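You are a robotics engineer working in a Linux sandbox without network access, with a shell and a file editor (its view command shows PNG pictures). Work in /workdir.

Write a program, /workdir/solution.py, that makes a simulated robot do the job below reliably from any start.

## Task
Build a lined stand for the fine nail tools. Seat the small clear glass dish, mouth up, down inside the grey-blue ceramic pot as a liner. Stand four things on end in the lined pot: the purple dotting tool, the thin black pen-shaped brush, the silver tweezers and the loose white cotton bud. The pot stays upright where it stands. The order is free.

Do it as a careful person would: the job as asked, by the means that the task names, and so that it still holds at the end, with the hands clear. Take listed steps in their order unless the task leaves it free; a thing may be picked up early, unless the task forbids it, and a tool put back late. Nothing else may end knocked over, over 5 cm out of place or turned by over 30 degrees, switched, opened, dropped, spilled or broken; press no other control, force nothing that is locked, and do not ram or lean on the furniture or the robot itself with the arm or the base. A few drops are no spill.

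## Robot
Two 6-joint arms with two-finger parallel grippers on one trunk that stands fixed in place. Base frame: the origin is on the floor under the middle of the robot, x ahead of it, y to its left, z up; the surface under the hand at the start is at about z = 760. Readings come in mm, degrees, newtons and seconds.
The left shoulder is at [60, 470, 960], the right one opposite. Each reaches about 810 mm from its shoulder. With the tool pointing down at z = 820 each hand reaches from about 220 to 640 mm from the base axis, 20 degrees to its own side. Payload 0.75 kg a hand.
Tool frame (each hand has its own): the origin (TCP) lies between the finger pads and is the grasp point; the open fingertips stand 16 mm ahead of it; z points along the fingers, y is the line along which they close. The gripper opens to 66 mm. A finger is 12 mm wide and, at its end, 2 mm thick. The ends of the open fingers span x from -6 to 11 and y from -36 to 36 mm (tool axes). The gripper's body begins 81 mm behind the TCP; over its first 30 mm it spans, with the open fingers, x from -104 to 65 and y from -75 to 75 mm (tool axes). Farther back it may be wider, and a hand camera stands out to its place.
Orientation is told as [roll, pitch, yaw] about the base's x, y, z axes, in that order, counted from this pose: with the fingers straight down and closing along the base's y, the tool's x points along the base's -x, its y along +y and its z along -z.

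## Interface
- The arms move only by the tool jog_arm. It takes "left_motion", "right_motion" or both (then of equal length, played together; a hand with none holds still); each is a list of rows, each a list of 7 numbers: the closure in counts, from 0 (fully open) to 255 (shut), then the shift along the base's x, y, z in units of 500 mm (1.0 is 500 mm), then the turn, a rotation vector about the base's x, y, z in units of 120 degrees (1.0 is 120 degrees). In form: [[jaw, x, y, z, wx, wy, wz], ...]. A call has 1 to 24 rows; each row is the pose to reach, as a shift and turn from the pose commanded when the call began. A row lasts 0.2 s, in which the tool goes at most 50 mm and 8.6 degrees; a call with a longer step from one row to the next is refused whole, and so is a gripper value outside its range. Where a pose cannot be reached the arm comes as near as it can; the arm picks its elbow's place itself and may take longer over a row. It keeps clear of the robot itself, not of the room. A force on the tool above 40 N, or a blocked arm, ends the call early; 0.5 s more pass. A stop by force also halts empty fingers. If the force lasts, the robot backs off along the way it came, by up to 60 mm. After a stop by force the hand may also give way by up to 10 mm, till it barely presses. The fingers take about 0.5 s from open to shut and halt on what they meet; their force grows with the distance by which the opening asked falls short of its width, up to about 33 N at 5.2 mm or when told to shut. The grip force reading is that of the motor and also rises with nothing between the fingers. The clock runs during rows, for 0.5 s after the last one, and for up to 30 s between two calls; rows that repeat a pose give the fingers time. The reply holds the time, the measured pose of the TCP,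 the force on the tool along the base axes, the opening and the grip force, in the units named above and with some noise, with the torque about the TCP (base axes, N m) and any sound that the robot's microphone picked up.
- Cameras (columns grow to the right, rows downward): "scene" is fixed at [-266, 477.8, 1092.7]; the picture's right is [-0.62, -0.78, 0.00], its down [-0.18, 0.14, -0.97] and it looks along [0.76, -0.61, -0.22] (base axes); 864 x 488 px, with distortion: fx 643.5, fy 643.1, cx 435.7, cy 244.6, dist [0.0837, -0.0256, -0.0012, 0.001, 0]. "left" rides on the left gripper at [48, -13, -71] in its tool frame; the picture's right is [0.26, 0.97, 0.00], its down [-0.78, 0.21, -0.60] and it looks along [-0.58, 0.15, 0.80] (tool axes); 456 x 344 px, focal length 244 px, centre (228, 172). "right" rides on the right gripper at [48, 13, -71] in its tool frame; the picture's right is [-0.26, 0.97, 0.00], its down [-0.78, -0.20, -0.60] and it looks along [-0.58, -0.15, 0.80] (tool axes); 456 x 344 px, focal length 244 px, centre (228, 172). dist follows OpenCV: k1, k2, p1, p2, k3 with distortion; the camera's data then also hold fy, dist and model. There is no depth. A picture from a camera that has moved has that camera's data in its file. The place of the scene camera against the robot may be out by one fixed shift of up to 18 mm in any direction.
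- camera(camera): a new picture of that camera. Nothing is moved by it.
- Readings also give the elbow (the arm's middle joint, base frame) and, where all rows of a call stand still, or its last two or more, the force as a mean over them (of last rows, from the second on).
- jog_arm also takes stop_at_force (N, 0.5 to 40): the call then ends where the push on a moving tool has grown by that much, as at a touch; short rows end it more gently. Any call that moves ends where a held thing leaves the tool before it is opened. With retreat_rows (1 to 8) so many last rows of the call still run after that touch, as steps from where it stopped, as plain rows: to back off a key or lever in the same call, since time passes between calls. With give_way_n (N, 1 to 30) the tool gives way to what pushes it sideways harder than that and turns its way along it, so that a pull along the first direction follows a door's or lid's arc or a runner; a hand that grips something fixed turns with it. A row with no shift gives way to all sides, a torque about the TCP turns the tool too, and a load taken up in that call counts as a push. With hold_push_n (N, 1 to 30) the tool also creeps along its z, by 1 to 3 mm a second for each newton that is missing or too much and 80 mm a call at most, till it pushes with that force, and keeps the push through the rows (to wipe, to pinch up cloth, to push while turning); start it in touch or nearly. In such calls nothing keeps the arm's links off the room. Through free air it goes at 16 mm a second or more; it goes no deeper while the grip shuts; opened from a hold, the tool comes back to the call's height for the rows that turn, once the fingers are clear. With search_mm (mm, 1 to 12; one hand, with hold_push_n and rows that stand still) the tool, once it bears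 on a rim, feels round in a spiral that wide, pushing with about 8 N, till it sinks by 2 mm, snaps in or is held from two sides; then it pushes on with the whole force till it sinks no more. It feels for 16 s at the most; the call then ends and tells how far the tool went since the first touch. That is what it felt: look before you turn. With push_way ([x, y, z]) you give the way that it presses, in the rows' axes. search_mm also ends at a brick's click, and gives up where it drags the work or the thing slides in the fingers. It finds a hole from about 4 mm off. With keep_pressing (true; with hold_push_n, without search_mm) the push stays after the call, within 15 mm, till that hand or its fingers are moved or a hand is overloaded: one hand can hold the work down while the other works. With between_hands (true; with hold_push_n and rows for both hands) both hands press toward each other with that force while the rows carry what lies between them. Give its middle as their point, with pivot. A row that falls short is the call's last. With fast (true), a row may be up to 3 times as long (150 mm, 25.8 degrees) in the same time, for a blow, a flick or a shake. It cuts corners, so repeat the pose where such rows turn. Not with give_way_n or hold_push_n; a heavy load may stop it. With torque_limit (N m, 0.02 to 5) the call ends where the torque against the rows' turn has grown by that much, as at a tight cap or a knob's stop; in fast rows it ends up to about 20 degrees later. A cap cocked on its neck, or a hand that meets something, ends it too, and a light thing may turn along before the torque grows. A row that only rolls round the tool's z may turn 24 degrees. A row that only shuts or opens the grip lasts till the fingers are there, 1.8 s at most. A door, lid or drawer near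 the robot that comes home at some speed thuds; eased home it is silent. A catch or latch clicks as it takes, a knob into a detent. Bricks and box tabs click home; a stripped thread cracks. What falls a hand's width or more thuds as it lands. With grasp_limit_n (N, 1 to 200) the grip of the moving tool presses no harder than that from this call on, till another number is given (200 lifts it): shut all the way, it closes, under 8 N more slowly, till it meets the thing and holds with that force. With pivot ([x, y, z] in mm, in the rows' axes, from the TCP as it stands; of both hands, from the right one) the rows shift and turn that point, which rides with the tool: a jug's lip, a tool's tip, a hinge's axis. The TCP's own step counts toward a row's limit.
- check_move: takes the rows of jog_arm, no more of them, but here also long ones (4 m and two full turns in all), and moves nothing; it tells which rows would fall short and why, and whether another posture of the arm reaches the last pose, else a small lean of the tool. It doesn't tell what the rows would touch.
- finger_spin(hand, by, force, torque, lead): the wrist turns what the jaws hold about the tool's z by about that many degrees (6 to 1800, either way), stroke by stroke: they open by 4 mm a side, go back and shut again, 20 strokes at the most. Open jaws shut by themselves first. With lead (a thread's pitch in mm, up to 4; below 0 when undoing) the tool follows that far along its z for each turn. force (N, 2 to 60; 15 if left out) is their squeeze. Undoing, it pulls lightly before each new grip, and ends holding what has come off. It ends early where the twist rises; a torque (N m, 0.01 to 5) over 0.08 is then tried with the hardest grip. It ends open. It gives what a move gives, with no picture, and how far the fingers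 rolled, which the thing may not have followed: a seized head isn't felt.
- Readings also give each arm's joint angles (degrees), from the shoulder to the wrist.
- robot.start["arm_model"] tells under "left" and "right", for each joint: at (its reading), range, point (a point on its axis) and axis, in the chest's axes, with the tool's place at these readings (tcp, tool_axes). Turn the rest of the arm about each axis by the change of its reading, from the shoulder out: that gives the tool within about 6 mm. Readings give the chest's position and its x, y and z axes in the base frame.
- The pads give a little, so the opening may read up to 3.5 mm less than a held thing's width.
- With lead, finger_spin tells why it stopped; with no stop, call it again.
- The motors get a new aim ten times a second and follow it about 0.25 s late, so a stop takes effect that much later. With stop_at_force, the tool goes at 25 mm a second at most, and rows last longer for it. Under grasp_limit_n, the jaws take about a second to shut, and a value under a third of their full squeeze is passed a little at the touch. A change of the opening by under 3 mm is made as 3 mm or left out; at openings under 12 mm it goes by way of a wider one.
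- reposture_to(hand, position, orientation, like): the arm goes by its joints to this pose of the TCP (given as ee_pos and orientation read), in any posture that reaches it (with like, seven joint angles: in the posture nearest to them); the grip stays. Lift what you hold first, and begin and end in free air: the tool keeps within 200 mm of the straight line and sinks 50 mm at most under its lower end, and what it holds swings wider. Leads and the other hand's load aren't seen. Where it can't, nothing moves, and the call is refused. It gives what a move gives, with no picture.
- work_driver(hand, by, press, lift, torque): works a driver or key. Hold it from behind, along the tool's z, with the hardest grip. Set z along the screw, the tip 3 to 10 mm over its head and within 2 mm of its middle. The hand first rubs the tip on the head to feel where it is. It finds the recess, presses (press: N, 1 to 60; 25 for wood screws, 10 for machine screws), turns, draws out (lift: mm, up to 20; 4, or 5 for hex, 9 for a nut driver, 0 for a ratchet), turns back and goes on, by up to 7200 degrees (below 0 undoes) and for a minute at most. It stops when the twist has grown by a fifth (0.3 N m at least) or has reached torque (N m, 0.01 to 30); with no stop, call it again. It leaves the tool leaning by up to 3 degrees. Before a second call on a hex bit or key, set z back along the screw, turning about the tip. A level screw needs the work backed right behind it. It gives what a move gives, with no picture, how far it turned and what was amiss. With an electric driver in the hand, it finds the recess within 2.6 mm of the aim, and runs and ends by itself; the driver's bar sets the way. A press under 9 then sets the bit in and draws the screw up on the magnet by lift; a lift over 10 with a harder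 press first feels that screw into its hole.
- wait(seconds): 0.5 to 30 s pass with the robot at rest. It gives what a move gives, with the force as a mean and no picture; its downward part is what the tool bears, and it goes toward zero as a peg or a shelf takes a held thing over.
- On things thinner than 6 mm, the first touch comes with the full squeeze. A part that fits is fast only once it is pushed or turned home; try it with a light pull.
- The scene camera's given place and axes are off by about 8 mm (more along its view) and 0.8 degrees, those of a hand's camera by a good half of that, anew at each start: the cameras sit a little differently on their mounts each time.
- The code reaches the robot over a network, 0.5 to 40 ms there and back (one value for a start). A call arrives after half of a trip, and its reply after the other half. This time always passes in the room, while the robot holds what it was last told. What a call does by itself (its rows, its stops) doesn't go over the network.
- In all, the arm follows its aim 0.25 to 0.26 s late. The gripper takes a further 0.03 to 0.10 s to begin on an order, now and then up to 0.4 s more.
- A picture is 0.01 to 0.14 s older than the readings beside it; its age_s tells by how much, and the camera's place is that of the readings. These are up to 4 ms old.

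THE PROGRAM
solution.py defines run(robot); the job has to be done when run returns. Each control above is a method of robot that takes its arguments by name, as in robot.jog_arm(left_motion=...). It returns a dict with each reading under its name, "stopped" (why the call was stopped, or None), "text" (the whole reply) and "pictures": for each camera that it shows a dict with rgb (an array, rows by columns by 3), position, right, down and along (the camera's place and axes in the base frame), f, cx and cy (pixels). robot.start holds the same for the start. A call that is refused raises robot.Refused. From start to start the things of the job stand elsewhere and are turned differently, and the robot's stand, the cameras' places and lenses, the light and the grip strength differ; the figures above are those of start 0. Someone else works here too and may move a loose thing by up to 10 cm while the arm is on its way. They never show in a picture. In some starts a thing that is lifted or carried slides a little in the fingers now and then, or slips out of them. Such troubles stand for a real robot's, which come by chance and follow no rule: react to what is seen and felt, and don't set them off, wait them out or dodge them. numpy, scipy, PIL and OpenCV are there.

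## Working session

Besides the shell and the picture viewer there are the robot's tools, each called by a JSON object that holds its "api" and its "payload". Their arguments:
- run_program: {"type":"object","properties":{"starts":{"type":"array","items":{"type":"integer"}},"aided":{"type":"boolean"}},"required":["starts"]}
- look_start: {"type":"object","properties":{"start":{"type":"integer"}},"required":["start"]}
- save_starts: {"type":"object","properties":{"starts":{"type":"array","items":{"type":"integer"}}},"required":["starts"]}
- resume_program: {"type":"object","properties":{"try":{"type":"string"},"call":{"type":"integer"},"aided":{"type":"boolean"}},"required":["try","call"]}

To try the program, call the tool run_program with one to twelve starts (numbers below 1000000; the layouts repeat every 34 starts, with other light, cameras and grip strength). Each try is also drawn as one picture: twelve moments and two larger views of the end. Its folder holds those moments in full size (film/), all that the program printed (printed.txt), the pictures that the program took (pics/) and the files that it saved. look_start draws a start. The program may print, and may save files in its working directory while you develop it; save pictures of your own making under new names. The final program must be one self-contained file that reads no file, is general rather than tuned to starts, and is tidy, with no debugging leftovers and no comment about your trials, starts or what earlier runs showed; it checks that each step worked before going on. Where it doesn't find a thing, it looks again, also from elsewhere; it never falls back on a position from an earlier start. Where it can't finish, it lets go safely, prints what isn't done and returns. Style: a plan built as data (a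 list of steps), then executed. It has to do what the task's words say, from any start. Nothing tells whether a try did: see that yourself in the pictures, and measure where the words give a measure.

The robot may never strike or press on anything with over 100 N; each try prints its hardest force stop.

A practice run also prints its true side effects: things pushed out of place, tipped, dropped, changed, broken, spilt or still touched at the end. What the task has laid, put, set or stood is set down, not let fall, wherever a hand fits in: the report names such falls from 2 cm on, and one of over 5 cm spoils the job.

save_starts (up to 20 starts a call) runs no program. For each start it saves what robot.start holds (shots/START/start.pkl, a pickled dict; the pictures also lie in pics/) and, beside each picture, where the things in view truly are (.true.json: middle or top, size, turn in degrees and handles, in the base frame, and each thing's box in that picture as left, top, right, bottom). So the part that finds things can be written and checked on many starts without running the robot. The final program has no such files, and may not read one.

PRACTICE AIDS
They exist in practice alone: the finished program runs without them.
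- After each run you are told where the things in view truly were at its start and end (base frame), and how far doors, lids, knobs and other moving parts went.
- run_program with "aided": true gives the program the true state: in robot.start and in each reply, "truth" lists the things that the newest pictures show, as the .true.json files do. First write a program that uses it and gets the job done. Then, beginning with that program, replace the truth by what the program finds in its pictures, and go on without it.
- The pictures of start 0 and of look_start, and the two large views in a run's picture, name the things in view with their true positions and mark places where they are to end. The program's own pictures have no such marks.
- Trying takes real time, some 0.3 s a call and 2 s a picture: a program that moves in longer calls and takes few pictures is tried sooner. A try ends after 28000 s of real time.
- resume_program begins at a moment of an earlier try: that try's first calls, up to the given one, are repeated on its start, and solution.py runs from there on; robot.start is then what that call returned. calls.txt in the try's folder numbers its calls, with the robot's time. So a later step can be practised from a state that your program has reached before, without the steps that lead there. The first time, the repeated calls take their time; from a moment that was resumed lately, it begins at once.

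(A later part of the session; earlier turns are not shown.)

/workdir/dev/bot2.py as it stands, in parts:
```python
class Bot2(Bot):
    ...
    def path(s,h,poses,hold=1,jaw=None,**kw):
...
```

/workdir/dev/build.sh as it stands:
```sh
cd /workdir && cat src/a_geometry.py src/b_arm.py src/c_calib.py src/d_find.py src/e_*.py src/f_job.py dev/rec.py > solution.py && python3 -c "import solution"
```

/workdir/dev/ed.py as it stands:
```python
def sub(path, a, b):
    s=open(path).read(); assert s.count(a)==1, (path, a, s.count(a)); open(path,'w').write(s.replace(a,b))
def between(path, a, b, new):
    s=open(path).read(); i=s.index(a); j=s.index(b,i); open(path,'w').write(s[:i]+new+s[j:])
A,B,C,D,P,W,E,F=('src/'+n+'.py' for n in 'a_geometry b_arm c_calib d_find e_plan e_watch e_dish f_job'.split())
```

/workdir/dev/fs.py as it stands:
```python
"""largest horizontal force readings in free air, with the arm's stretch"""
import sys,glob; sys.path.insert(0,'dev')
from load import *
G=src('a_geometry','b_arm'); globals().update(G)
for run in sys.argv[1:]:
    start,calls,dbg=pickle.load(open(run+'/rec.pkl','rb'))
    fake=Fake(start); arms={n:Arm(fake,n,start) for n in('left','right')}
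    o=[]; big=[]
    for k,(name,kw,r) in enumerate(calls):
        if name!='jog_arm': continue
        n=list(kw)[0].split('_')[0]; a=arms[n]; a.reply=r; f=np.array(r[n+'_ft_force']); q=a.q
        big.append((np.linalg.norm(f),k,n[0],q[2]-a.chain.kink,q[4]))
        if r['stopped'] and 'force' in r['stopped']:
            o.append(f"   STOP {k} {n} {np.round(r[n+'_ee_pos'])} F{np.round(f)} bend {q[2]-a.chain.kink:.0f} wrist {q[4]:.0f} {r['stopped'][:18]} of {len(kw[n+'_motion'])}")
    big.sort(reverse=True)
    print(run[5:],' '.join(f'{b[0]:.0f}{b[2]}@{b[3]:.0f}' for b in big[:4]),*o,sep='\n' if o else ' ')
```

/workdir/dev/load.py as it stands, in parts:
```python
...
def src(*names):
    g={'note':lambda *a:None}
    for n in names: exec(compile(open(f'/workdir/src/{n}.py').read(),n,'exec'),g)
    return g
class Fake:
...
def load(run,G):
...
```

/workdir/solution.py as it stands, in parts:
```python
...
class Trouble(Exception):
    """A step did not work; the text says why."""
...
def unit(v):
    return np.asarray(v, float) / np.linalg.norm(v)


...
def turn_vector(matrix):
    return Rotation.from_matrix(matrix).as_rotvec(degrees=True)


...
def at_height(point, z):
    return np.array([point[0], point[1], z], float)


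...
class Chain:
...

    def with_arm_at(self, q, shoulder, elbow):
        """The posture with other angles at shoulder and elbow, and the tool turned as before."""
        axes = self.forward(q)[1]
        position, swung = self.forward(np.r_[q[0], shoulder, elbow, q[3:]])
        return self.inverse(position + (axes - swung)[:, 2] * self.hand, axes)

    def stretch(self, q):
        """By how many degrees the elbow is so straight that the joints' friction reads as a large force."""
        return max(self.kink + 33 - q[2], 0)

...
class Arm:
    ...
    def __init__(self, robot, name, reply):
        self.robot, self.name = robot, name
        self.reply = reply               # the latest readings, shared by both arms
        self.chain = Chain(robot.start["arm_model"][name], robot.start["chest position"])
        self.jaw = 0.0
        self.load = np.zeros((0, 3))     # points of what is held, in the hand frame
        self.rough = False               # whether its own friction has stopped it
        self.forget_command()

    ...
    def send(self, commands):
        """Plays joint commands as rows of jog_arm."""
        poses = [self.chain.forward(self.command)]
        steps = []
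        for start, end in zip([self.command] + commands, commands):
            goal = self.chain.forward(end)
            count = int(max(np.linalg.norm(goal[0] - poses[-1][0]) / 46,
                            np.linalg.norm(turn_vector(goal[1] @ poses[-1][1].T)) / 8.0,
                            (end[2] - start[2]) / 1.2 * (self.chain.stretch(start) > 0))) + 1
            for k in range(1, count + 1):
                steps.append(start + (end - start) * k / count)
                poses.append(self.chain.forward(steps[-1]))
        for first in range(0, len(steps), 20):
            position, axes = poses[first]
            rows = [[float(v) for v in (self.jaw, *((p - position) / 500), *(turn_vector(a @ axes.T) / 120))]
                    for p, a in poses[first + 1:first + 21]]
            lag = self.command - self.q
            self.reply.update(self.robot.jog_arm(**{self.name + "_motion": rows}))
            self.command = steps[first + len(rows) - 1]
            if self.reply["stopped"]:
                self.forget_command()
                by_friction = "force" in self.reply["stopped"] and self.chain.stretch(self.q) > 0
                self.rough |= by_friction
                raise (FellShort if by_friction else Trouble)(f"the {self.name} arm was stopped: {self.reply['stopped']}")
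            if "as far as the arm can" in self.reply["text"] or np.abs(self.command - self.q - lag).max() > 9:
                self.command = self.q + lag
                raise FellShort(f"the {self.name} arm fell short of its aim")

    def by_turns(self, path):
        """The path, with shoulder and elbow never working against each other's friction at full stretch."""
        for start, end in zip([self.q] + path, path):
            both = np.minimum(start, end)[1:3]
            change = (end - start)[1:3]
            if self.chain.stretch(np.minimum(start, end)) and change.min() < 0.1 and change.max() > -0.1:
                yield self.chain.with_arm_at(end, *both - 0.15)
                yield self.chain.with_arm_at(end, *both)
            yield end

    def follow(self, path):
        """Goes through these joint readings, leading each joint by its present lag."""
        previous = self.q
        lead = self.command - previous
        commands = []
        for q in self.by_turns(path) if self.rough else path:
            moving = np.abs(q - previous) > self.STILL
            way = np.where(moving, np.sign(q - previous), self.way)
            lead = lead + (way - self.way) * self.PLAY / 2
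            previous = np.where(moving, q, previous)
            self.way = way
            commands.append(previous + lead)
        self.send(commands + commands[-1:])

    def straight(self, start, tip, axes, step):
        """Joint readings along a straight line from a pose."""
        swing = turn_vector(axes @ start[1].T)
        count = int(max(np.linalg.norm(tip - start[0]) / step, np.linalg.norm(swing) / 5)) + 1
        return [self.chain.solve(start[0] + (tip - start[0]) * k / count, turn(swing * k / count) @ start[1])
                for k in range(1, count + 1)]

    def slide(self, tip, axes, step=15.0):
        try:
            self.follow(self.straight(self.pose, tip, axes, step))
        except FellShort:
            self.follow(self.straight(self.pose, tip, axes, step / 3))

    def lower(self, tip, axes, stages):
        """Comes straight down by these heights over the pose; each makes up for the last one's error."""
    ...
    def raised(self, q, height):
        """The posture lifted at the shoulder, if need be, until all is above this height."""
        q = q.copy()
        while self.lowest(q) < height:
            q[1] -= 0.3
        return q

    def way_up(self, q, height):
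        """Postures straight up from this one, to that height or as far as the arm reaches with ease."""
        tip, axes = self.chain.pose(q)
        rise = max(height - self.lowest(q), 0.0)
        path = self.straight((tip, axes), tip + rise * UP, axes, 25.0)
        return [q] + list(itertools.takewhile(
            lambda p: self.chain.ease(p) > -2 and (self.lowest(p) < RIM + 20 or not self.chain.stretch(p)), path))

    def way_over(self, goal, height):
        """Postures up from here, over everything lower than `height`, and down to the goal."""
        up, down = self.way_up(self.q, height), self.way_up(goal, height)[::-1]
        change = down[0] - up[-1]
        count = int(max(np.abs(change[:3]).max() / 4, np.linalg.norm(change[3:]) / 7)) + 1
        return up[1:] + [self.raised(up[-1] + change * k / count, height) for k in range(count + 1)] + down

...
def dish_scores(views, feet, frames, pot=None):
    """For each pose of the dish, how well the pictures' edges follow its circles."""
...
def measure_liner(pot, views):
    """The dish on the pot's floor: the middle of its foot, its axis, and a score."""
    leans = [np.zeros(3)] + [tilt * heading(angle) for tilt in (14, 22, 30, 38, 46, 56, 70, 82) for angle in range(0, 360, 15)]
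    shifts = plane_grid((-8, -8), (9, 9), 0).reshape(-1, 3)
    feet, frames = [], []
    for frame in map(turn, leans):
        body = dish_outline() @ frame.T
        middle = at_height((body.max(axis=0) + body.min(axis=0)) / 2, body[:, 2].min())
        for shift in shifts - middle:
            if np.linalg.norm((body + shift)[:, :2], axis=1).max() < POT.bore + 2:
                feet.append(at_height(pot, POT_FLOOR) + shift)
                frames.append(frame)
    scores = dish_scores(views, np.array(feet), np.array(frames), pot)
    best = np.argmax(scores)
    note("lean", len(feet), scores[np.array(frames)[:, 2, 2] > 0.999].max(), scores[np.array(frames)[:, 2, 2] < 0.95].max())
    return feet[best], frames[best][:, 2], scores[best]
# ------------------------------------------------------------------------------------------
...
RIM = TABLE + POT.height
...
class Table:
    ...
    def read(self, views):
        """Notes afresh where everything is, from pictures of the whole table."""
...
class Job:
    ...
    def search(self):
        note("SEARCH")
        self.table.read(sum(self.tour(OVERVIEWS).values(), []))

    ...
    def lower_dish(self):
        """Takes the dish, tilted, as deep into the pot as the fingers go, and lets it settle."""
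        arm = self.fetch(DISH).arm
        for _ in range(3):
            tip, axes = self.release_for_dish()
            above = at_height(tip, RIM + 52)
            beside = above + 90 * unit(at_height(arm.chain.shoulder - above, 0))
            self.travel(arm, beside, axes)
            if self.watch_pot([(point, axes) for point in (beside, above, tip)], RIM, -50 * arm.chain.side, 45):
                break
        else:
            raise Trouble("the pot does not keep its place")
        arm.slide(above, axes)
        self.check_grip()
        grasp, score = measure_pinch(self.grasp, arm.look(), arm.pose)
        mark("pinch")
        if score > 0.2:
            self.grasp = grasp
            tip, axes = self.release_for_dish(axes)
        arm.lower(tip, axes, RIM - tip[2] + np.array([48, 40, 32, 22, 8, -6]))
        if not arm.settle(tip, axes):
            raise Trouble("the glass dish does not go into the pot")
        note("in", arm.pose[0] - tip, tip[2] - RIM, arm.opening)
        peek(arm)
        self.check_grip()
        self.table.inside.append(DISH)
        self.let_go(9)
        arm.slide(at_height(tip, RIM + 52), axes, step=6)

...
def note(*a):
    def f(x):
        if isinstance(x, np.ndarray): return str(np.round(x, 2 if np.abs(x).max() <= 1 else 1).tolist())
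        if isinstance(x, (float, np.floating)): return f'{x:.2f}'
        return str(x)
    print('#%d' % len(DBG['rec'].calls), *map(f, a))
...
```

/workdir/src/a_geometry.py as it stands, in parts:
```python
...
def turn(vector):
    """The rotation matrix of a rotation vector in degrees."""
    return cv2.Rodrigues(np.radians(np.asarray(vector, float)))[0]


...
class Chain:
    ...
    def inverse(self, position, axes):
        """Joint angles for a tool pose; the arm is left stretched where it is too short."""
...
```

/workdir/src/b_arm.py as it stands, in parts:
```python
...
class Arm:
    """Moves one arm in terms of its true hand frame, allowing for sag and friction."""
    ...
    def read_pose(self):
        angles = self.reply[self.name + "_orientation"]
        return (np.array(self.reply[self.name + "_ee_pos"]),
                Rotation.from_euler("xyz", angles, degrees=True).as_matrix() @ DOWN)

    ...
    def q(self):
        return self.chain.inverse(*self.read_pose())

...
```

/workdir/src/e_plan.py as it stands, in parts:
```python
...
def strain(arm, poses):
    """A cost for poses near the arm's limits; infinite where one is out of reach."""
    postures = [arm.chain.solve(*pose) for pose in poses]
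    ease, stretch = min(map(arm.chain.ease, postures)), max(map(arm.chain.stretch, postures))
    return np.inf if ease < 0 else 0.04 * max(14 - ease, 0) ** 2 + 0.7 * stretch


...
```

```bash
cd /workdir && python3 dev/sm.py runs/018_*; python3 dev/fs.py runs/018_*; grep -n "" runs/018_start47/log.txt | sed -n 8,30p | cut -c1-170
```

```text
018_start4 sv .49,.50,.94,.87,.78,.86 
  #62 gla R0 s0.50/1 d1.6,-0.6,F4 g3.9 p0/0.40 pi0,0,-1,-1/0.48 in1.8,0.9@-19 li0.47,0.57,0° 
  #108 cot R0 s0.81/0 d0.6,0.1,F7 g1.8 p1/0.31 h1/0°/22 in0.4,-1.3@786 st5 
  #145 twe R5 s0.78/7 d3.8,0.6,F3 g0.9 p2/0.34 h8/2°/51 h0/0°/44 in2.9,1.3@780 st23 
  #188 bru L0 s0.82/1 d1.4,1.0,F4 g6.9 p1/0.30 h2/-2°/63 in1.0,0.4@780 st31 
  #230 dot L0 s0.95/0 d4.3,1.3,F4 g6.9 p2/0.30 h1/0°/62 in1.3,3.8@780 st6
  END pot0 gl4,780/0 co19,808/20 de21,823/70 cl23,830/152 do17,831/155
018_start47 sv .55,.48,.94,.85,.84,.83 
  #62 gla R0 s0.52/1 d1.3,0.7,F6 g3.5 p1/0.43 pi0,0,-1,1/0.47 in1.4,-4.7@-14 li0.49,0.50,0° 
  #106 cot L0 s0.79/0 d1.4,0.0,F7 g2.0 p1/0.38 h2/-2°/20 in2.2,-0.8@785 st12 
  #144 twe R0 s0.83/1 d1.2,-0.4,F6 g0.2 p1/0.32 h2/0°/39 in2.3,-1.1@780 st11 
  #182 bru L0 s0.83/1 d2.0,0.4,F6 g7.0 p1/0.29 h2/2°/50 in1.2,3.0@780 st18 
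  #221 dot L0 s0.94/1 d0.4,0.3,F7 g7.0 p2/0.34 h2/0°/36 in0.9,2.8@780 st22
  END pot3 gl5,780/0 co17,806/154 de22,821/99 cl24,831/155 do15,833/160
018_start4
37r@28 36r@23 36r@28 36r@24
   STOP 84 right [550.  -5. 882.] F[-22. -21.  -4.] bend 26 wrist 59 stopped in row 4 ( of 4
018_start47
35r@22 31r@24 31r@35 30r@32
   STOP 83 right [494.  67. 882.] F[-19. -25.  -3.] bend 24 wrist 55 stopped in row 5 ( of 5
   STOP 86 right [495.  68. 879.] F[10. 12.  5.] bend 25 wrist 54 stopped in row 6 ( of 9
   STOP 97 right [508.  37. 916.] F[-14. -16.  -0.] bend 26 wrist 60 stopped in row 13  of 20
8:#62 survey [('pot', 0.55), ('glass dish', 0.48), ('dotting tool', 0.94), ('brush', 0.85), ('tweezers', 0.84), ('cotton bud', 0.83)]
9:#62 plan glass dish right 0.00 True [-18.2, 0.0, 19.0] [0.0, 0.14, -0.99] 16.00
10:#65 seen 0.52 0.98
11:#72 down [-1.3, 0.0, 0.7] [3.6, 5.4, 5.7]
12:#73 gripped 3.50 33.40 [-0.58, -0.11, 0.77] [-0.6, 0.0, 7.2]
13:#81 pot [-0.21, 0.79, 0.0] 0.43
14:#83 pinch [0, 0, -1, 1] 0.47 0.36
15:#94 in [-1.0, -1.0, -4.7] -14.11 3.50
16:#106 lean 23569 0.50 0.39
17:#106 liner [-2.3, -1.9, 0.0] 0.49 [5.0, 2.0, -29.0] 0.50 0.00
18:#106 plan cotton bud left 0.00 True [19.0, 0.0, 1.1] [0.21, 0.0, -0.98] 18
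19:#109 seen 0.79 0.26
20:#118 down [-0.4, 1.3, 0.0] [5.0, -6.8, 6.9]
21:#119 gripped 2.00 33.00 [0.9, 2.3, 0.3] [6.4, -7.3, 5.3]
22:#129 pot [0.1, -0.68, 0.0] 0.38
23:#133 held -60 [1.9, 0.0, 0.9] -1.50 20.25 2.00
24:#138 in [-2.2, -0.0, -0.8] 784.90 2.00
25:#143 stands 11.79
26:#144 plan tweezers right 0.00 True [10.0, 0.0, 1.9] [0.34, 0.0, -0.94] 23
27:#149 seen 0.83 1.45
28:#157 down [-0.2, -1.2, -0.4] [-11.5, -5.9, 6.0]
29:#158 gripped 0.20 34.00 [1.3, -1.8, 1.0] [-9.6, -5.4, 6.2]
30:#167 pot [1.2, 0.8, 0.0] 0.32
```

```bash
cd /workdir && cat > dev/fs3.py <<'EOF'
import sys,glob; sys.path.insert(0,'dev')
from load import *
G=src('a_geometry','b_arm'); globals().update(G)
run=sys.argv[1]
start,calls,dbg=pickle.load(open(run+'/rec.pkl','rb'))
fake=Fake(start); arms={n:Arm(fake,n,start) for n in('left','right')}
for k in range(int(sys.argv[2]),int(sys.argv[3])+1):
    name,kw,r=calls[k]
    if name!='jog_arm': continue
    n=list(kw)[0].split('_')[0]; a=arms[n]
    j=k-1
    while 'left_ee_pos' not in calls[j][2]: j-=1
    a.reply=calls[j][2]; p,ax=a.read_pose(); q0=a.q
    Q=np.array([a.chain.inverse(p+500*np.array(row[1:4]),turn(120*np.array(row[4:]))@ax)-q0 for row in kw[n+'_motion']])
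    a.reply=r
    print(k,n,(r['stopped'] or '')[:18],'F',r[n+'_ft_force'],'pos',r[n+'_ee_pos'],'bend %.1f'%(a.q[2]-a.chain.kink),'moved',(a.q-q0)[1:3].round(2))
    print('    sh',' '.join('%.1f'%x for x in Q[:,1])); print('    el',' '.join('%.1f'%x for x in Q[:,2]))
EOF
python3 dev/fs3.py runs/018_start47 81 98;  python3 dev/fs3.py runs/018_start4 82 97
```

```text
81 right  F [-20.8, -28.0, -2.3] pos [499.0, 70.5, 894.0] bend 22.5 moved [ 24.79 -43.28]
    sh 3.1 6.4 9.9 13.9 18.6 25.0 25.0
    el -5.8 -11.4 -17.6 -24.6 -33.2 -45.1 -45.1
83 right stopped in row 5 ( F [-18.8, -24.6, -3.4] pos [494.5, 66.7, 881.7] bend 24.3 moved [-0.08  1.86]
    sh -0.9 -1.7 -2.6 -3.4 -3.4
    el 1.1 2.2 3.2 4.3 4.3
84 right  F [2.9, 3.3, 1.2] pos [496.9, 68.6, 881.6] bend 23.7 moved [ 0.48 -0.68]
    sh -1.1 0.6 0.6 -1.3 0.4 0.4 -1.5 0.2 0.2 -1.7 -0.0 -0.0 -1.9 -0.2 -0.2 -2.1 -0.4 -0.4 -2.3 -0.6
    el -0.5 0.4 0.5 -0.3 0.5 0.7 -0.1 0.7 0.9 0.0 0.9 1.1 0.2 1.1 1.2 0.4 1.2 1.4 0.5 1.4
85 right  F [15.0, 20.7, 1.2] pos [497.1, 69.2, 878.8] bend 24.1 moved [0.07 0.47]
    sh -0.0 -1.8 -0.2 -0.2 -0.2
    el 0.2 -0.7 0.2 0.3 0.3
86 right stopped in row 6 ( F [10.0, 11.8, 5.1] pos [495.1, 67.6, 879.0] bend 25.2 moved [-0.64  1.07]
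    sh -2.7 -1.0 -1.0 -1.0 -3.7 -2.0 -2.0 -2.0 -2.0
    el -0.7 0.1 0.8 1.5 0.8 1.6 2.2 2.9 2.9
87 right  F [16.7, 22.3, 1.5] pos [495.5, 64.8, 864.1] bend 28.2 moved [-0.09  3.  ]
    sh -1.2 0.5 0.5 -1.4 0.3 0.3 -1.7 0.0 0.0 -1.9 -0.2 -0.2 -2.2 -0.5 -0.5 -0.5
    el -0.5 0.4 0.7 -0.2 0.7 1.0 0.2 1.0 1.3 0.5 1.3 1.6 0.8 1.6 2.0 2.0
88 right  F [7.3, 7.4, -8.0] pos [496.7, 68.7, 881.4] bend 26.3 moved [-0.49 -1.92]
    sh -2.0 -2.4 -2.7 -2.7
    el -0.5 -0.6 -0.7 -0.7
89 right  F [9.5, 9.8, 4.2] pos [496.6, 70.0, 875.2] bend 27.8 moved [-0.07  1.54]
    sh -0.2 2.0 2.0 -0.1 2.0 2.1 -0.0 2.1 2.2 2.2
    el -0.1 -0.1 0.6 0.7 0.6 1.4 1.4 1.4 2.1 2.1
90 right  F [13.3, 17.7, 1.4] pos [492.5, 66.6, 849.6] bend 32.3 moved [0.12 4.45]
    sh 0.1 0.3 0.4 0.6 0.8 0.8
    el 0.5 1.0 1.5 1.9 2.3 2.3
91 right  F [-9.9, -12.6, 2.3] pos [495.2, 67.5, 844.5] bend 31.3 moved [ 1.01 -0.92]
    sh -1.8 -0.0 0.5 -1.2 0.5 1.1 -0.7 1.1 1.7 1.7
    el -1.1 -0.4 -0.4 -1.6 -0.8 -0.8 -2.0 -1.3 -1.3 -1.3
92 right  F [1.3, 0.8, 4.2] pos [497.4, 68.1, 837.0] bend 32.1 moved [0.51 0.75]
    sh -1.7 -0.0 0.4 -1.3 0.4 0.8 -0.9 0.8 1.2 1.2
    el -0.9 0.0 0.0 -0.8 0.0 0.1 -0.8 0.1 0.1 0.1
93 right  F [-10.5, -14.5, 1.5] pos [494.9, 67.0, 827.0] bend 32.0 moved [ 0.82 -0.09]
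    sh -1.7 -0.0 0.7 0.7
    el -1.6 -0.7 -0.6 -0.6
95 right  F [-2.9, -3.6, 4.6] pos [495.2, 67.8, 828.2] bend 31.8 moved [ 0.02 -0.19]
    sh 0.0 0.0 0.0
    el 0.0 0.0 0.0
96 right  F [-2.2, -4.6, -7.0] pos [498.7, 68.5, 892.0] bend 22.3 moved [-1.52 -9.49]
    sh -2.0 -2.4 -2.8 -3.1 -3.5 -3.8 -4.1 -4.4 -4.6 -4.8 -5.0 -5.1 -5.1
    el -1.0 -1.3 -1.7 -2.1 -2.6 -3.0 -3.6 -4.2 -4.8 -5.5 -6.3 -7.1 -7.1
97 right stopped in row 13  F [-14.3, -16.1, -0.1] pos [507.7, 37.4, 916.0] bend 25.7 moved [-4.61  3.36]
    sh -0.2 2.0 2.0 -1.3 -4.5 -2.4 -2.3 -2.2 -2.1 -2.0 -5.2 -8.4 -6.3 -6.2 -6.1 -6.0 -5.9 -9.1 -12.2 -10.1
    el -0.1 -0.2 -0.2 0.5 1.2 1.1 1.9 2.7 3.5 4.3 4.8 5.3 5.4 6.2 7.0 7.8 8.6 9.1 9.5 9.6
98 right  F [22.1, 19.3, 2.8] pos [519.6, -81.1, 968.1] bend 45.2 moved [-17.18  19.51]
    sh -0.9 0.8 0.8 -1.9 -4.6 -2.9 -2.9 -2.9 -2.9 -2.9 -5.6 -8.3 -6.6 -6.6 -6.6 -6.6 -6.6 -11.9 -15.6 -19.3
    el -0.5 0.3 0.3 -0.1 -0.5 0.4 1.3 2.3 3.3 4.3 3.9 3.4 4.3 5.3 6.2 7.2 8.2 12.1 16.1 20.0
82 right  F [-25.9, -25.4, -3.6] pos [554.3, -1.0, 898.2] bend 22.6 moved [ 23.37 -42.34]
    sh 2.5 5.1 7.9 10.9 14.2 18.2 23.2 23.2
    el -4.9 -9.5 -14.4 -19.9 -26.0 -33.3 -43.0 -43.0
84 right stopped in row 4 ( F [-21.6, -20.6, -4.2] pos [550.4, -4.8, 882.2] bend 25.5 moved [-0.17  2.91]
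    sh -0.9 -1.8 -2.7 -2.7
    el 1.2 2.4 3.6 3.6
85 right  F [-24.7, -22.7, -3.2] pos [552.7, -2.1, 888.4] bend 23.8 moved [ 0.39 -1.69]
    sh -1.0 0.7 0.7 -1.1 0.6 0.6 -1.3 0.4 0.4 -1.4 0.3 0.3 -1.5 0.2 0.2 -1.6 0.1 0.1 -1.7 0.0
    el -0.5 0.3 0.3 -0.6 0.3 0.3 -0.6 0.3 0.3 -0.6 0.2 0.2 -0.7 0.2 0.2 -0.7 0.1 0.1 -0.7 0.1
86 right  F [16.1, 15.5, 3.3] pos [553.1, -2.3, 882.4] bend 24.9 moved [0.05 1.09]
    sh 0.0 -1.6 -0.1 -0.1 -0.1
    el 0.0 -1.2 -0.1 -0.1 -0.1
87 right  F [24.9, 22.7, 0.1] pos [552.1, -6.4, 874.4] bend 26.2 moved [-0.02  1.25]
    sh -2.8 -1.1 -1.1 -1.1 -1.1
    el -0.8 0.0 0.8 1.5 1.5
88 right  F [24.9, 22.1, 0.2] pos [553.3, -3.1, 878.0] bend 27.8 moved [-0.9   1.61]
    sh -2.4 -0.5 -0.5 -2.8 -0.9 -0.9 -0.9
    el -0.4 0.1 0.7 0.3 0.8 1.4 1.4
89 right  F [23.1, 21.3, 0.6] pos [551.5, -2.3, 871.7] bend 29.1 moved [-0.05  1.31]
    sh 0.3 0.5 0.5
    el 0.4 0.7 0.7
90 right  F [6.2, 6.5, 3.7] pos [554.7, -1.6, 870.6] bend 29.6 moved [0.05 0.46]
    sh 0.3 0.6 1.0 1.3 1.3
    el 0.2 0.4 0.5 0.7 0.7
91 right  F [-4.6, -3.6, 3.8] pos [553.2, -3.5, 845.8] bend 31.6 moved [1.27 2.04]
    sh 0.2 0.5 0.7 1.0 1.3 1.6 1.9 1.9
    el 0.3 0.6 0.8 1.1 1.3 1.5 1.6 1.6
92 right  F [6.9, 5.9, 5.2] pos [554.6, -4.6, 828.7] bend 31.8 moved [1.54 0.19]
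    sh -1.6 -0.0 0.4 -1.2 0.4 0.7 -0.8 0.7 1.1 -0.4 1.1 1.5 1.5
    el -1.1 0.0 0.0 -0.2 0.0 0.2 -0.9 0.2 0.3 -0.8 0.3 0.3 0.3
94 right  F [7.1, 6.9, 5.5] pos [555.2, -5.7, 827.2] bend 32.1 moved [-0.03  0.35]
    sh 0.0 0.0 0.0
    el 0.0 0.0 0.0
95 right  F [18.8, 17.5, 1.3] pos [551.6, -2.9, 884.7] bend 24.2 moved [-1.8  -7.95]
    sh -1.8 -2.2 -2.5 -2.9 -3.2 -3.4 -3.6 -3.8 -4.0 -4.1 -4.2 -4.4 -2.8 -2.8 -2.8
    el -1.3 -1.7 -2.2 -2.7 -3.3 -4.0 -4.7 -5.4 -6.3 -7.2 -8.1 -9.4 -8.2 -8.2 -8.2
96 left  F [10.1, -3.3, 1.5] pos [308.8, 412.8, 1046.6] bend 103.0 moved [-62.04  54.21]
    sh 0.0 0.0 -5.4 -9.2 -13.0 -16.8 -20.7 -24.5 -28.4 -32.2 -36.1 -39.9 -43.8 -47.6 -51.5 -55.4 -59.2 -63.1 -63.1 -63.1
    el 0.0 0.0 4.3 7.8 11.3 14.9 18.4 22.0 25.5 29.1 32.6 36.1 39.6 43.1 46.6 50.0 53.5 56.9 56.9 56.9
97 left  F [9.7, -2.8, 2.3] pos [308.6, 412.9, 1046.6] bend 103.0 moved [ 0.02 -0.02]
    sh 0.0
    el 0.0
```

```bash
cd /workdir && python3 - <<'EOF'
exec(open('dev/ed.py').read())
between(A,'    def with_arm_at','    def stretch','')
sub(B,'''            count = int(max(np.linalg.norm(goal[0] - poses[-1][0]) / 46,
                            np.linalg.norm(turn_vector(goal[1] @ poses[-1][1].T)) / 8.0,
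                            (end[2] - start[2]) / 1.2 * (self.chain.stretch(start) > 0))) + 1
''','''            count = int(max(np.linalg.norm(goal[0] - poses[-1][0]) / 46,
                            np.linalg.norm(turn_vector(goal[1] @ poses[-1][1].T)) / 8.0)) + 1
''')
sub(B,'''                self.rough |= by_friction
''','')
sub(B,'''        self.rough = False               # whether its own friction has stopped it
''','')
between(B,'    def by_turns','    def follow','')
sub(B,'self.by_turns(path) if self.rough else path','path')
sub(B,'''        try:
            self.follow(self.straight(self.pose, tip, axes, step))
        except FellShort:
            self.follow(self.straight(self.pose, tip, axes, step / 3))
''','''        for slower in (1, 2, 3, 3):
            with contextlib.suppress(FellShort):
                return self.follow(self.straight(self.pose, tip, axes, step / slower))
        raise Trouble(f"the {self.name} hand cannot be brought to {np.round(tip)}")
''')
sub(B,'''    def way_over(self, goal, height):
        """Postures up from here, over everything lower than `height`, and down to the goal."""
        up, down = self.way_up(self.q, height), self.way_up(goal, height)[::-1]
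''','''    def way_in(self, q, height):
        """Postures that bend a stretched arm: shoulder and elbow both up, then both down."""
        if not self.chain.stretch(q):
            return []
        bent = self.raised(q + [0, 0, self.chain.stretch(q) + 3, 0, 0, 0], height)
        high, nudge = np.r_[q[0], bent[1] - 0.5, q[2:]], np.array([0, 0.3, 0.3, 0, 0, 0])
        return [q - nudge, high - nudge, high - nudge, high, high, bent]

    def way_over(self, goal, height):
        """Postures up from here, over everything lower than `height`, and down to the goal."""
        up, down = self.way_up(self.q, height), self.way_up(goal, height)[::-1]
        up += self.way_in(up[-1], height)
''')
sub(F,'''            above = at_height(tip, RIM + 52)
            beside = above + 90 * unit(at_height(arm.chain.shoulder - above, 0))
''','''            above, beside = (at_height(tip, RIM + 52) + short * unit(at_height(arm.chain.shoulder - tip, 0))
                             for short in (12, 90))
''')
EOF
sh dev/build.sh && sed -i 's/+ 0.7 \* stretch/+ 0.0 * stretch/' solution.py && grep -n "stretch" solution.py
```

```text
146:        """Joint angles for a tool pose; the arm is left stretched where it is too short."""
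192:    def stretch(self, q):
335:                by_friction = "force" in self.reply["stopped"] and self.chain.stretch(self.q) > 0
405:            lambda p: self.chain.ease(p) > -2 and (self.lowest(p) < RIM + 20 or not self.chain.stretch(p)), path))
408:        """Postures that bend a stretched arm: shoulder and elbow both up, then both down."""
409:        if not self.chain.stretch(q):
411:        bent = self.raised(q + [0, 0, self.chain.stretch(q) + 3, 0, 0, 0], height)
1012:    ease, stretch = min(map(arm.chain.ease, postures)), max(map(arm.chain.stretch, postures))
1013:    return np.inf if ease < 0 else 0.04 * max(14 - ease, 0) ** 2 + 0.0 * stretch
```

{"api": "run_program", "payload": {"starts": [47,4,32], "aided": true}}

```text
start 47: the program ran to its end; ended at 425 s after 259 calls; force stops 0; side effects: none; picture: runs/019_start47/film.png
truly, at the start (base frame, mm): glass dish middle [495.0, -67.0, 774.0], turned -17.0 degrees; tool pot middle [500.0, 61.0, 795.0], turned 111.0 degrees; dotting tool middle [433.0, 207.0, 764.0], turned -90.0 degrees; clean-up brush middle [390.0, 217.0, 764.0], turned -90.0 degrees; decal tweezers middle [420.0, -170.0, 765.0], turned -68.0 degrees; cotton bud middle [390.0, 60.0, 762.0], turned 0.0 degrees; tweezers arm middle [422.0, -162.0, 764.0], turned to -0.0 degrees (shut 0.0, open 4.0); polish brush cap middle [605.0, -105.0, 798.0], turned -115.0 degrees; polish brush cap middle [615.0, -165.0, 798.0], turned -101.0 degrees; polish brush cap middle [620.0, -230.0, 798.0], turned -59.0 degrees; blue stamping polish middle [605.0, -105.0, 783.0], turned -115.0 degrees; white stamping polish middle [615.0, -165.0, 783.0], turned -101.0 degrees; silver stamping polish middle [605.0, -15.0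, 785.0], turned -80.0 degrees; practice nail on the grey stand middle [583.0, 265.0, 778.0], turned -78.0 degrees; gel polish bottle middle [620.0, -230.0, 783.0], turned -59.0 degrees; polish brush cap middle [675.0, -110.0, 798.0], turned -87.0 degrees
truly, at the end (base frame, mm): tool pot middle [499.0, 61.0, 795.0], turned 112.0 degrees; dotting tool middle [515.0, 61.0, 832.0], turned -16.0 degrees; clean-up brush middle [522.0, 55.0, 830.0], turned -4.0 degrees; decal tweezers middle [519.0, 66.0, 823.0], turned -16.0 degrees; cotton bud middle [517.0, 52.0, 808.0], turned -58.0 degrees; polish brush cap middle [620.0, -230.0, 798.0], turned -59.0 degrees; gel polish bottle middle [620.0, -230.0, 783.0], turned -59.0 degrees
truly, parts that move: tweezers arm turns from 0 (shut) to 4 (open) degrees: -0 at the start, -0 to 4.2 on the way, -0 at the end; jelly stamper head slides from 0 (shut) to 4 (open) mm: -0 at the start, -0 to -0 on the way, -0 at the end
Done: the lined pot holds all four things.

start 4: the program ran to its end; ended at 581 s after 351 calls; force stops 1, the hardest at 40 N; side effects: none; picture: runs/019_start4/film.png
truly, at the start (base frame, mm): glass dish middle [433.0, -162.0, 774.0], turned 62.0 degrees; tool pot middle [554.0, -11.0, 795.0], turned -150.0 degrees; dotting tool middle [483.0, 57.0, 764.0], turned -90.0 degrees; clean-up brush middle [440.0, 68.0, 764.0], turned -90.0 degrees; decal tweezers middle [339.0, -190.0, 765.0], turned -94.0 degrees; cotton bud middle [440.0, -90.0, 762.0], turned 0.0 degrees; tweezers arm middle [344.0, -184.0, 764.0], turned to -0.0 degrees (shut 0.0, open 4.0)
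truly, at the end (base frame, mm): tool pot middle [554.0, -11.0, 795.0], turned -150.0 degrees; dotting tool middle [571.0, -14.0, 832.0], turned -10.0 degrees; clean-up brush middle [575.0, -20.0, 831.0], turned -12.0 degrees; cotton bud middle [565.0, -24.0, 806.0], turned 58.0 degrees; polish brush cap middle [670.0, -380.0, 798.0], turned -59.0 degrees; polish brush cap middle [665.0, -315.0, 798.0], turned -101.0 degrees; polish brush cap middle [655.0, -255.0, 798.0], turned -115.0 degrees
truly, parts that move: tweezers arm turns from 0 (shut) to 4 (open) degrees: -0 at the start, -0 to 4.2 on the way, -0 at the end; jelly stamper head slides from 0 (shut) to 4 (open) mm: -0 at the start, -0 to -0 on the way, -0 at the end; dispenser lid turns from 0 (shut) to 125 (open) degrees: 0 at the start, 0 to 0 on the way, 0 at the end
Trouble: no hand can reach the leaning dish
The glass dish is hard to see in the pot, but it is nowhere on the table.
The cotton bud is hard to see in the pot, but it is nowhere on the table.
Done: the lined pot holds all four things.

start 32: the program ran to its end; ended at 418 s after 257 calls; force stops 0; side effects: none; picture: runs/019_start32/film.png
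truly, at the start (base frame, mm): glass dish middle [439.0, -91.0, 774.0], turned -66.0 degrees; tool pot middle [514.0, 26.0, 795.0], turned 8.0 degrees; dotting tool middle [433.0, 107.0, 764.0], turned -90.0 degrees; clean-up brush middle [390.0, 117.0, 764.0], turned -90.0 degrees; decal tweezers middle [322.0, -125.0, 765.0], turned 77.0 degrees; cotton bud middle [390.0, -40.0, 762.0], turned 0.0 degrees; tweezers arm middle [316.0, -130.0, 764.0], turned to -0.0 degrees (shut 0.0, open 4.0); polish brush cap middle [605.0, -205.0, 798.0], turned -115.0 degrees; polish brush cap middle [615.0, -265.0, 798.0], turned -101.0 degrees; blue stamping polish middle [605.0, -205.0, 783.0], turned -115.0 degrees; silver stamping polish middle [605.0, -115.0, 785.0], turned -80.0 degrees; polish brush cap middle [620.0, -330.0, 798.0], turned -59.0 degrees; white stamping polish middle [615.0, -265.0, 783.0], turned -101.0 degrees; polish brush cap middle [675.0, -210.0, 798.0], turned -87.0 degrees; gel polish bottle middle [620.0, -330.0, 783.0], turned -59.0 degrees; polish brush cap middle [685.0, -270.0, 798.0], turned -73.0 degrees
truly, at the end (base frame, mm): tool pot middle [514.0, 26.0, 795.0], turned 8.0 degrees; dotting tool middle [530.0, 19.0, 831.0], turned -15.0 degrees; clean-up brush middle [532.0, 12.0, 830.0], turned 45.0 degrees; decal tweezers middle [534.0, 25.0, 821.0], turned -34.0 degrees; cotton bud middle [528.0, 26.0, 806.0], turned 16.0 degrees; polish brush cap middle [620.0, -330.0, 798.0], turned -59.0 degrees; polish brush cap middle [615.0, -265.0, 798.0], turned -101.0 degrees; gel polish bottle middle [620.0, -330.0, 783.0], turned -59.0 degrees; practice nail on the yellow stand middle [605.0, 365.0, 777.0], turned -68.0 degrees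; practice nail on the pink stand middle [600.0, 305.0, 777.0], turned -86.0 degrees; polish brush cap middle [605.0, -205.0, 798.0], turned -115.0 degrees; white stamping polish middle [615.0, -265.0, 783.0], turned -101.0 degrees; practice nail on the white stand middle [590.0, 220.0, 778.0], turned -95.0 degrees
truly, parts that move: tweezers arm turns from 0 (shut) to 4 (open) degrees: -0 at the start, -0 to 4.2 on the way, -0 at the end; jelly stamper head slides from 0 (shut) to 4 (open) mm: -0 at the start, -0 to -0 on the way, -0 at the end; sticky roll turns from 0 (shut) to 360 (open) degrees: -0 at the start, -0 to -0 on the way, -0 at the end; dispenser lid turns from 0 (shut) to 125 (open) degrees: 0 at the start, 0 to 0 on the way, 0 at the end
Done: the lined pot holds all four things.
```

```bash
cd /workdir && python3 dev/sm.py runs/019_*; python3 dev/fs.py runs/019_*; sed -n 8,40p runs/019_start4/log.txt | cut -c1-170; cat dev/fm.py; python3 dev/fs3.py runs/019_start4 82 97
```

```text
019_start32 sv .48,.50,.95,.87,.84,.84 
  #62 gla R0 s0.59/0 d0.8,0.7,F4 g3.6 p0/0.37 pi0,0,-1,-2/0.48 in0.3,-0.5@-19 li0.44,0.61,0° 
  #101 cot L0 s0.77/1 d2.4,0.2,F4 g1.0 p1/0.34 h4/-3°/52 in0.9,-1.3@787 st8 
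  #139 twe R3 s0.82/4 d0.9,2.1,F4 g0.0 p1/0.30 h6/3°/50 in0.5,-1.5@780 st15 
  #178 bru L0 s0.82/1 d1.1,-0.4,F6 g6.9 p1/0.29 h3/2°/43 in1.6,-2.1@780 st28 
  #217 dot L0 s0.94/0 d0.7,-0.2,F5 g6.9 p0/0.32 h3/0°/60 in1.2,0.1@780 st14
  END pot0 gl4,780/0 co14,806/151 de20,821/84 cl23,830/153 do17,831/154
019_start4 sv .49,.50,.93,.87,.79,.86 
  #62 gla R0 s0.50/0 d0.8,-2.1,F4 g4.2 p0/0.40 pi0,0,-1,-5/0.45 in1.2,-0.5@-19 li0.44,0.59,14° <<Trouble: no hand can reach the leaning dish>> SEARCH <<The glass dish is hard to see in the pot, but it is nowhere on the table.>> li0.44,0.60,0° 
  #152 cot R0 s0.81/0 d4.0,1.3,F5 g0.9 p2/0.35 h6/4°/17 in0.8,-0.4@791 st4 SEARCH <<The cotton bud is hard to see in the pot, but it is nowhere on the table.>> 
  #230 twe R5 s0.75/1 d1.7,1.6,F6 g0.9 p0/0.33 h5/0°/41 in1.0,-0.8@780 st23 
  #269 bru L0 s0.83/1 d1.0,1.4,F7 g6.9 p2/0.27 h3/0°/36 in0.5,0.2@780 st29 
  #310 dot L0 s0.95/1 d2.0,1.5,F6 g6.9 p2/0.30 h0/0°/38 in2.2,1.0@780 st19
  END pot0 gl4,780/0 co17,806/26 de21,822/82 cl23,831/153 do17,832/156
019_start47 sv .55,.48,.95,.85,.85,.83 
  #62 gla R0 s0.52/1 d1.2,-0.2,F3 g3.5 p1/0.41 pi0,0,-1,-1/0.43 in0.7,-1.1@-15 li0.48,0.53,0° 
  #102 cot L0 s0.78/1 d0.8,0.9,F7 g1.5 p1/0.38 h1/0°/37 in1.2,0.1@786 st18 
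  #139 twe R0 s0.84/2 d0.8,0.7,F5 g1.0 p1/0.34 h4/0°/35 in1.1,-0.6@780 st13 
  #178 bru L0 s0.83/0 d1.0,1.2,F6 g7.0 p1/0.31 h2/2°/69 in1.3,-2.0@780 st31 
  #218 dot L0 s0.94/0 d2.2,0.8,F8 g7.0 p1/0.35 h2/0°/66 in1.1,-1.5@780 st22
  END pot1 gl4,780/0 co20,808/160 de21,823/69 cl24,830/152 do16,832/156
019_start32 39r@26 36r@21 33r@31 32r@29
019_start4
37r@25 36r@24 35r@26 35r@28
   STOP 96 right [560.   0. 926.] F[7. 5. 6.] bend 22 wrist 59 stopped in row 3 ( of 20
019_start47 38r@24 36r@31 32r@44 32l@33
#62 survey [('pot', 0.49), ('glass dish', 0.5), ('dotting tool', 0.93), ('brush', 0.87), ('tweezers', 0.79), ('cotton bud', 0.86)]
#62 plan glass dish right 0.00 True [0.0, -18.2, 19.0] [0.0, 0.14, -0.99] 16.00
#65 seen 0.50 0.44
#72 down [0.6, -0.5, -2.1] [-3.9, -2.2, 3.7]
#73 gripped 4.20 26.70 [0.3, -0.1, -2.1] [-0.4, -0.8, 5.4]
#82 pot [0.18, -0.21, 0.0] 0.40
#84 pinch [0, 0, -1, -5] 0.45 0.24
#91 in [-0.3, 1.2, -0.5] -18.94 3.90
#105 lean 23569 0.58 0.53
#105 liner [-0.74, -0.35, 0.0] 0.44 [1.6, -0.9, -24.9] 0.59 14.00
Trouble: no hand can reach the leaning dish
#107 SEARCH
#145 pot [550.9, -13.5, 795.0] 0.40
#145 glass dish [636.9, 169.6, 774.0] 0.19
#145 dotting tool [479.5, 55.7, 763.5] 0.93
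#145 brush [437.1, 65.8, 763.5] 0.89
#145 tweezers [341.5, -190.3, 764.5] 0.83
#145 cotton bud [435.4, -91.5, 762.0] 0.87
The glass dish is hard to see in the pot, but it is nowhere on the table.
#152 lean 23569 0.60 0.53
#152 liner [-0.28, -0.27, 0.0] 0.44 [5.0, 3.0, -29.0] 0.60 0.00
#152 plan cotton bud right 0.00 True [-19.0, 0.0, 1.1] [0.21, 0.0, -0.98] 18
#156 seen 0.81 0.44
#164 down [3.6, 1.8, 1.3] [-15.1, -14.4, 5.0]
#165 gripped 0.90 27.20 [4.5, 2.3, 2.2] [-7.6, -7.2, 4.1]
#174 pot [-0.8, 1.3, 0.0] 0.35
#178 held 60 [-1.1, 0.0, -5.6] 4.50 17.30 0.90
#183 in [-0.32, -0.76, -0.41] 790.59 0.90
#188 stands 3.72
#189 SEARCH
#230 pot [551.5, -13.1, 795.0] 0.42
#230 dotting tool [479.7, 55.6, 763.5] 0.94
#230 brush [437.1, 65.7, 763.5] 0.87
import sys,glob; sys.path.insert(0,'dev')
from load import *
G=src('a_geometry','b_arm','c_calib','d_find','e_dish','e_plan')
globals().update(G)
run=sys.argv[1]; ks=list(map(int,sys.argv[2:]))
arms,views,dbg,calls,start=load(run,G)
ims=[]
M={k:(kind,kw) for kind,k,kw in dbg['marks']}
for v in views:
    if v.k in ks:
        im=v.rgb.copy()
        if v.k in M and 'middle' in M[v.k][1]:
            m=M[v.k][1]['middle']; draw(im,v,ring(m,21,788),(255,0,0))
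        t=v.truth.get('glass dish'); p=v.truth.get('tool pot')
        print(v.k,M.get(v.k),t and t['centre'],p and p['centre'])
        if t: draw(im,v,ring(t['centre'],24,788),(0,255,0))
        ims.append(im)
montage(ims,3,'dev/m0.png')
82 right  F [-22.9, -22.5, -2.0] pos [546.3, -10.2, 896.9] bend 32.1 moved [ 18.57 -33.15]
    sh 2.5 5.1 7.9 10.9 14.3 18.3 18.3
    el -5.0 -9.5 -14.5 -19.9 -26.1 -33.5 -33.5
84 right  F [-26.7, -25.3, -4.1] pos [557.3, -3.4, 893.9] bend 24.9 moved [ 4.14 -7.16]
    sh 1.4 2.9 4.6 4.6
    el -2.4 -5.1 -8.1 -8.1
85 right  F [-26.7, -23.6, -2.4] pos [557.1, -3.1, 885.5] bend 23.6 moved [ 1.35 -1.31]
    sh 0.4 0.7 0.7
    el -0.0 -0.1 -0.1
86 right  F [26.8, 23.2, 0.3] pos [556.5, -5.3, 871.6] bend 25.8 moved [0.14 2.23]
    sh -1.9 -2.1 -2.1
    el 2.1 3.3 3.3
87 right  F [25.6, 24.3, -2.1] pos [556.5, -5.2, 862.9] bend 27.6 moved [0.   1.77]
    sh -0.2 -0.2
    el 1.3 1.3
88 right  F [11.7, 11.6, 3.4] pos [557.6, -3.2, 858.8] bend 28.7 moved [-0.    1.11]
    sh 2.2 2.5 2.5
    el -0.3 0.1 0.1
89 right  F [7.1, 7.6, 4.2] pos [557.3, -3.5, 846.9] bend 30.7 moved [0.21 2.  ]
    sh 0.3 0.6 1.0 1.4 1.4
    el 0.2 0.5 0.7 0.8 0.8
90 right  F [-25.0, -23.6, 1.2] pos [557.2, -2.8, 826.6] bend 30.1 moved [ 2.2  -0.64]
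    sh 0.5 1.0 1.5 2.0 2.0
    el -0.0 -0.8 -0.9 -1.0 -1.0
92 right  F [-13.0, -12.6, 2.3] pos [558.1, -2.1, 828.4] bend 28.7 moved [ 0.5 -1.4]
    sh 0.0 0.0 0.0
    el 0.0 0.0 0.0
93 right  F [-2.0, -3.1, -8.0] pos [556.9, -2.6, 885.6] bend 22.1 moved [-2.36 -6.55]
    sh -2.1 -2.5 -2.9 -3.3 -3.7 -4.0 -4.3 -4.6 -4.9 -5.1 -5.2 -5.4 -5.4
    el -0.1 -0.3 -0.6 -1.0 -1.4 -1.8 -2.3 -2.9 -3.5 -4.2 -5.0 -5.8 -5.8
94 left  F [12.1, -3.9, 2.4] pos [304.8, 410.0, 1040.3] bend 104.7 moved [-62.74  56.01]
    sh 0.0 0.0 -5.4 -9.3 -13.1 -17.0 -20.8 -24.7 -28.5 -32.4 -36.3 -40.2 -44.0 -47.9 -51.8 -55.7 -59.6 -63.5 -63.5 -63.5
    el 0.0 0.0 4.3 7.9 11.5 15.0 18.6 22.2 25.8 29.3 32.9 36.4 40.0 43.5 47.0 50.5 54.0 57.5 57.5 57.5
95 left  F [11.9, -3.5, 3.4] pos [304.7, 410.1, 1040.2] bend 104.8 moved [-0.02  0.04]
    sh 0.0
    el 0.0
96 right stopped in row 3 ( F [6.9, 5.3, 5.9] pos [560.5, 0.1, 925.6] bend 22.1 moved [-3.05  0.09]
    sh -0.4 -4.9 -9.4 -9.4 -6.9 -6.9 -6.0 -5.3 -4.7 -4.7 -6.8 -7.2 -7.7 -8.2 -8.7 -9.3 -9.9 -10.5 -11.1 -11.7
    el -0.1 1.7 3.4 3.4 3.3 3.3 6.8 10.6 14.6 14.6 15.4 15.8 16.4 17.0 17.7 18.4 19.2 20.1 20.9 21.8
97 right  F [14.9, 14.3, -2.3] pos [506.9, -37.6, 866.9] bend 35.7 moved [-3.54 13.61]
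    sh -1.1 -3.1 -5.2 -5.2 -3.3 -3.3 -3.2 -3.0 -2.8 -2.8 -4.6 -4.8 -5.0 -5.2 -5.4 -5.6 -5.8 -6.0 -6.2 -6.4
    el -0.6 -0.6 -0.6 -0.6 0.4 0.4 5.0 9.6 14.3 14.3 14.3 14.3 14.3 14.3 14.3 14.3 14.3 14.3 14.3 14.3
```

```bash
cd /workdir && for r in runs/01[1-9]_*; do grep -hE "lean |liner " $r/log.txt | awk -v r=$r '/lean /{a=$4" "$5} /liner/{print r, a, $(NF-1), $NF}'; done | awk '{printf "%s %s/%s %s°; ", substr($1,6), $2,$3,$5} END{print ""}'; python3 - <<'EOF'
import pickle
for run,ks in (('runs/019_start4',range(100,106)),('runs/011_start6',range(0,400))):
    s,c,d=pickle.load(open(run+'/rec.pkl','rb'))
    last=None
    for k in ks:
        if k<len(c) and c[k][0]=='camera':
            for t in c[k][2].get('truth',[]):
                if t['name']=='glass dish' and (t['centre'],t['tilt'])!=last: last=(t['centre'],t['tilt']); print(run,k,last)
EOF
```

```text
011_start6 0.32/0.57 38.00°; 011_start6 0.73/0.61 0.00°; 012_start10 0.72/0.61 0.00°; 012_start11 0.74/0.63 0.00°; 012_start13 0.55/0.38 0.00°; 012_start14 0.74/0.65 0.00°; 012_start15 0.74/0.64 0.00°; 012_start4 0.56/0.44 0.00°; 012_start5 0.71/0.55 0.00°; 012_start9 0.75/0.61 0.00°; 013_start16 0.52/0.40 0.00°; 013_start17 0.67/0.56 0.00°; 013_start18 0.60/0.37 0.00°; 013_start20 0.54/0.42 0.00°; 013_start21 0.62/0.50 0.00°; 013_start24 0.67/0.53 0.00°; 014_start22 0.70/0.54 0.00°; 014_start23 0.55/0.39 0.00°; 014_start25 0.67/0.54 0.00°; 014_start27 0.57/0.40 0.00°; 014_start28 0.64/0.49 0.00°; 014_start30 0.69/0.57 0.00°; 014_start32 0.63/0.47 0.00°; 014_start9 0.74/0.60 0.00°; 015_start34 0.70/0.53 0.00°; 015_start35 0.74/0.61 0.00°; 015_start36 0.64/0.51 0.00°; 015_start37 0.64/0.46 0.00°; 015_start38 0.62/0.53 0.00°; 015_start39 0.73/0.54 0.00°; 015_start40 0.75/0.61 0.00°; 015_start41 0.73/0.57 0.00°;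 015_start46 0.62/0.46 0.00°; 015_start9 0.73/0.59 0.00°; 016_start47 0.51/0.40 0.00°; 016_start50 0.44/0.51 56.00°; 016_start50 0.44/0.49 56.00°; 016_start50 0.44/0.52 56.00°; 016_start50 0.41/0.54 56.00°; 017_start47 0.53/0.40 0.00°; 017_start48 0.69/0.56 0.00°; 017_start49 0.72/0.59 0.00°; 017_start50 0.53/0.40 0.00°; 018_start4 0.57/0.48 0.00°; 018_start47 0.50/0.39 0.00°; 019_start32 0.61/0.45 0.00°; 019_start4 0.58/0.53 14.00°; 019_start4 0.60/0.53 0.00°; 019_start47 0.53/0.39 0.00°; 
runs/019_start4 101 ([558.0, -9.0, 780.0], 0)
runs/011_start6 2 ([440.0, 115.0, 787.0], 39)
runs/011_start6 14 ([441.0, 114.0, 780.0], 0)
```

```bash
cd /workdir && python3 - <<'EOF'
exec(open('dev/ed.py').read())
sub(B,'''        return [q - nudge, high - nudge, high - nudge, high, high, bent]
''','''        return [*np.linspace(q, high, 5) - nudge, high - nudge, high, high, bent]
''')
sub(E,'''    scores = dish_scores(views, np.array(feet), np.array(frames), pot)
    best = np.argmax(scores)
    note("lean", len(feet), scores[np.array(frames)[:, 2, 2] > 0.999].max(), scores[np.array(frames)[:, 2, 2] < 0.95].max())
''','''    feet, frames = np.array(feet), np.array(frames)
    scores = dish_scores(views, feet, frames, pot)
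    best = np.argmax(scores - 0.04 * (frames[:, 2, 2] < 0.99))
    note("lean", len(feet), scores[frames[:, 2, 2] > 0.999].max(), scores[frames[:, 2, 2] < 0.99].max())
''')
EOF
cat > dev/final.py <<'EOF'
"""the stripped build"""
import re,glob
names='a_geometry b_arm c_calib d_find e_plan e_dish e_watch f_job'.split()
parts=[]
for n in names:
    L=[l for l in open(f'/workdir/src/{n}.py').read().splitlines() if not re.match(r'\s*(note|mark|peek|keep)\(',l)]
    parts.append('\n'.join(L).strip('\n'))
s='\n\n\n'.join(parts)+'\n'
assert not re.search(r'\b(note|mark|peek|keep)\(',s)
open('/workdir/solution.py','w').write(s)
compile(s,'solution.py','exec')
print(len(s.splitlines()),'lines; longest',max(map(len,s.splitlines())))
EOF
python3 dev/final.py; python3 -m pyflakes solution.py; python3 -m pycodestyle --max-line-length=130 solution.py | head; awk 'length>120{print FILENAME": "FNR": "length}' solution.py
```

```text
1635 lines; longest 134
solution.py: 338: 122
solution.py: 597: 122
solution.py: 716: 126
solution.py: 721: 127
solution.py: 742: 125
solution.py: 755: 134
solution.py: 911: 128
solution.py: 1177: 129
solution.py: 1195: 127
python3.13: No module named pyflakes
python3.13: No module named pycodestyle
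```

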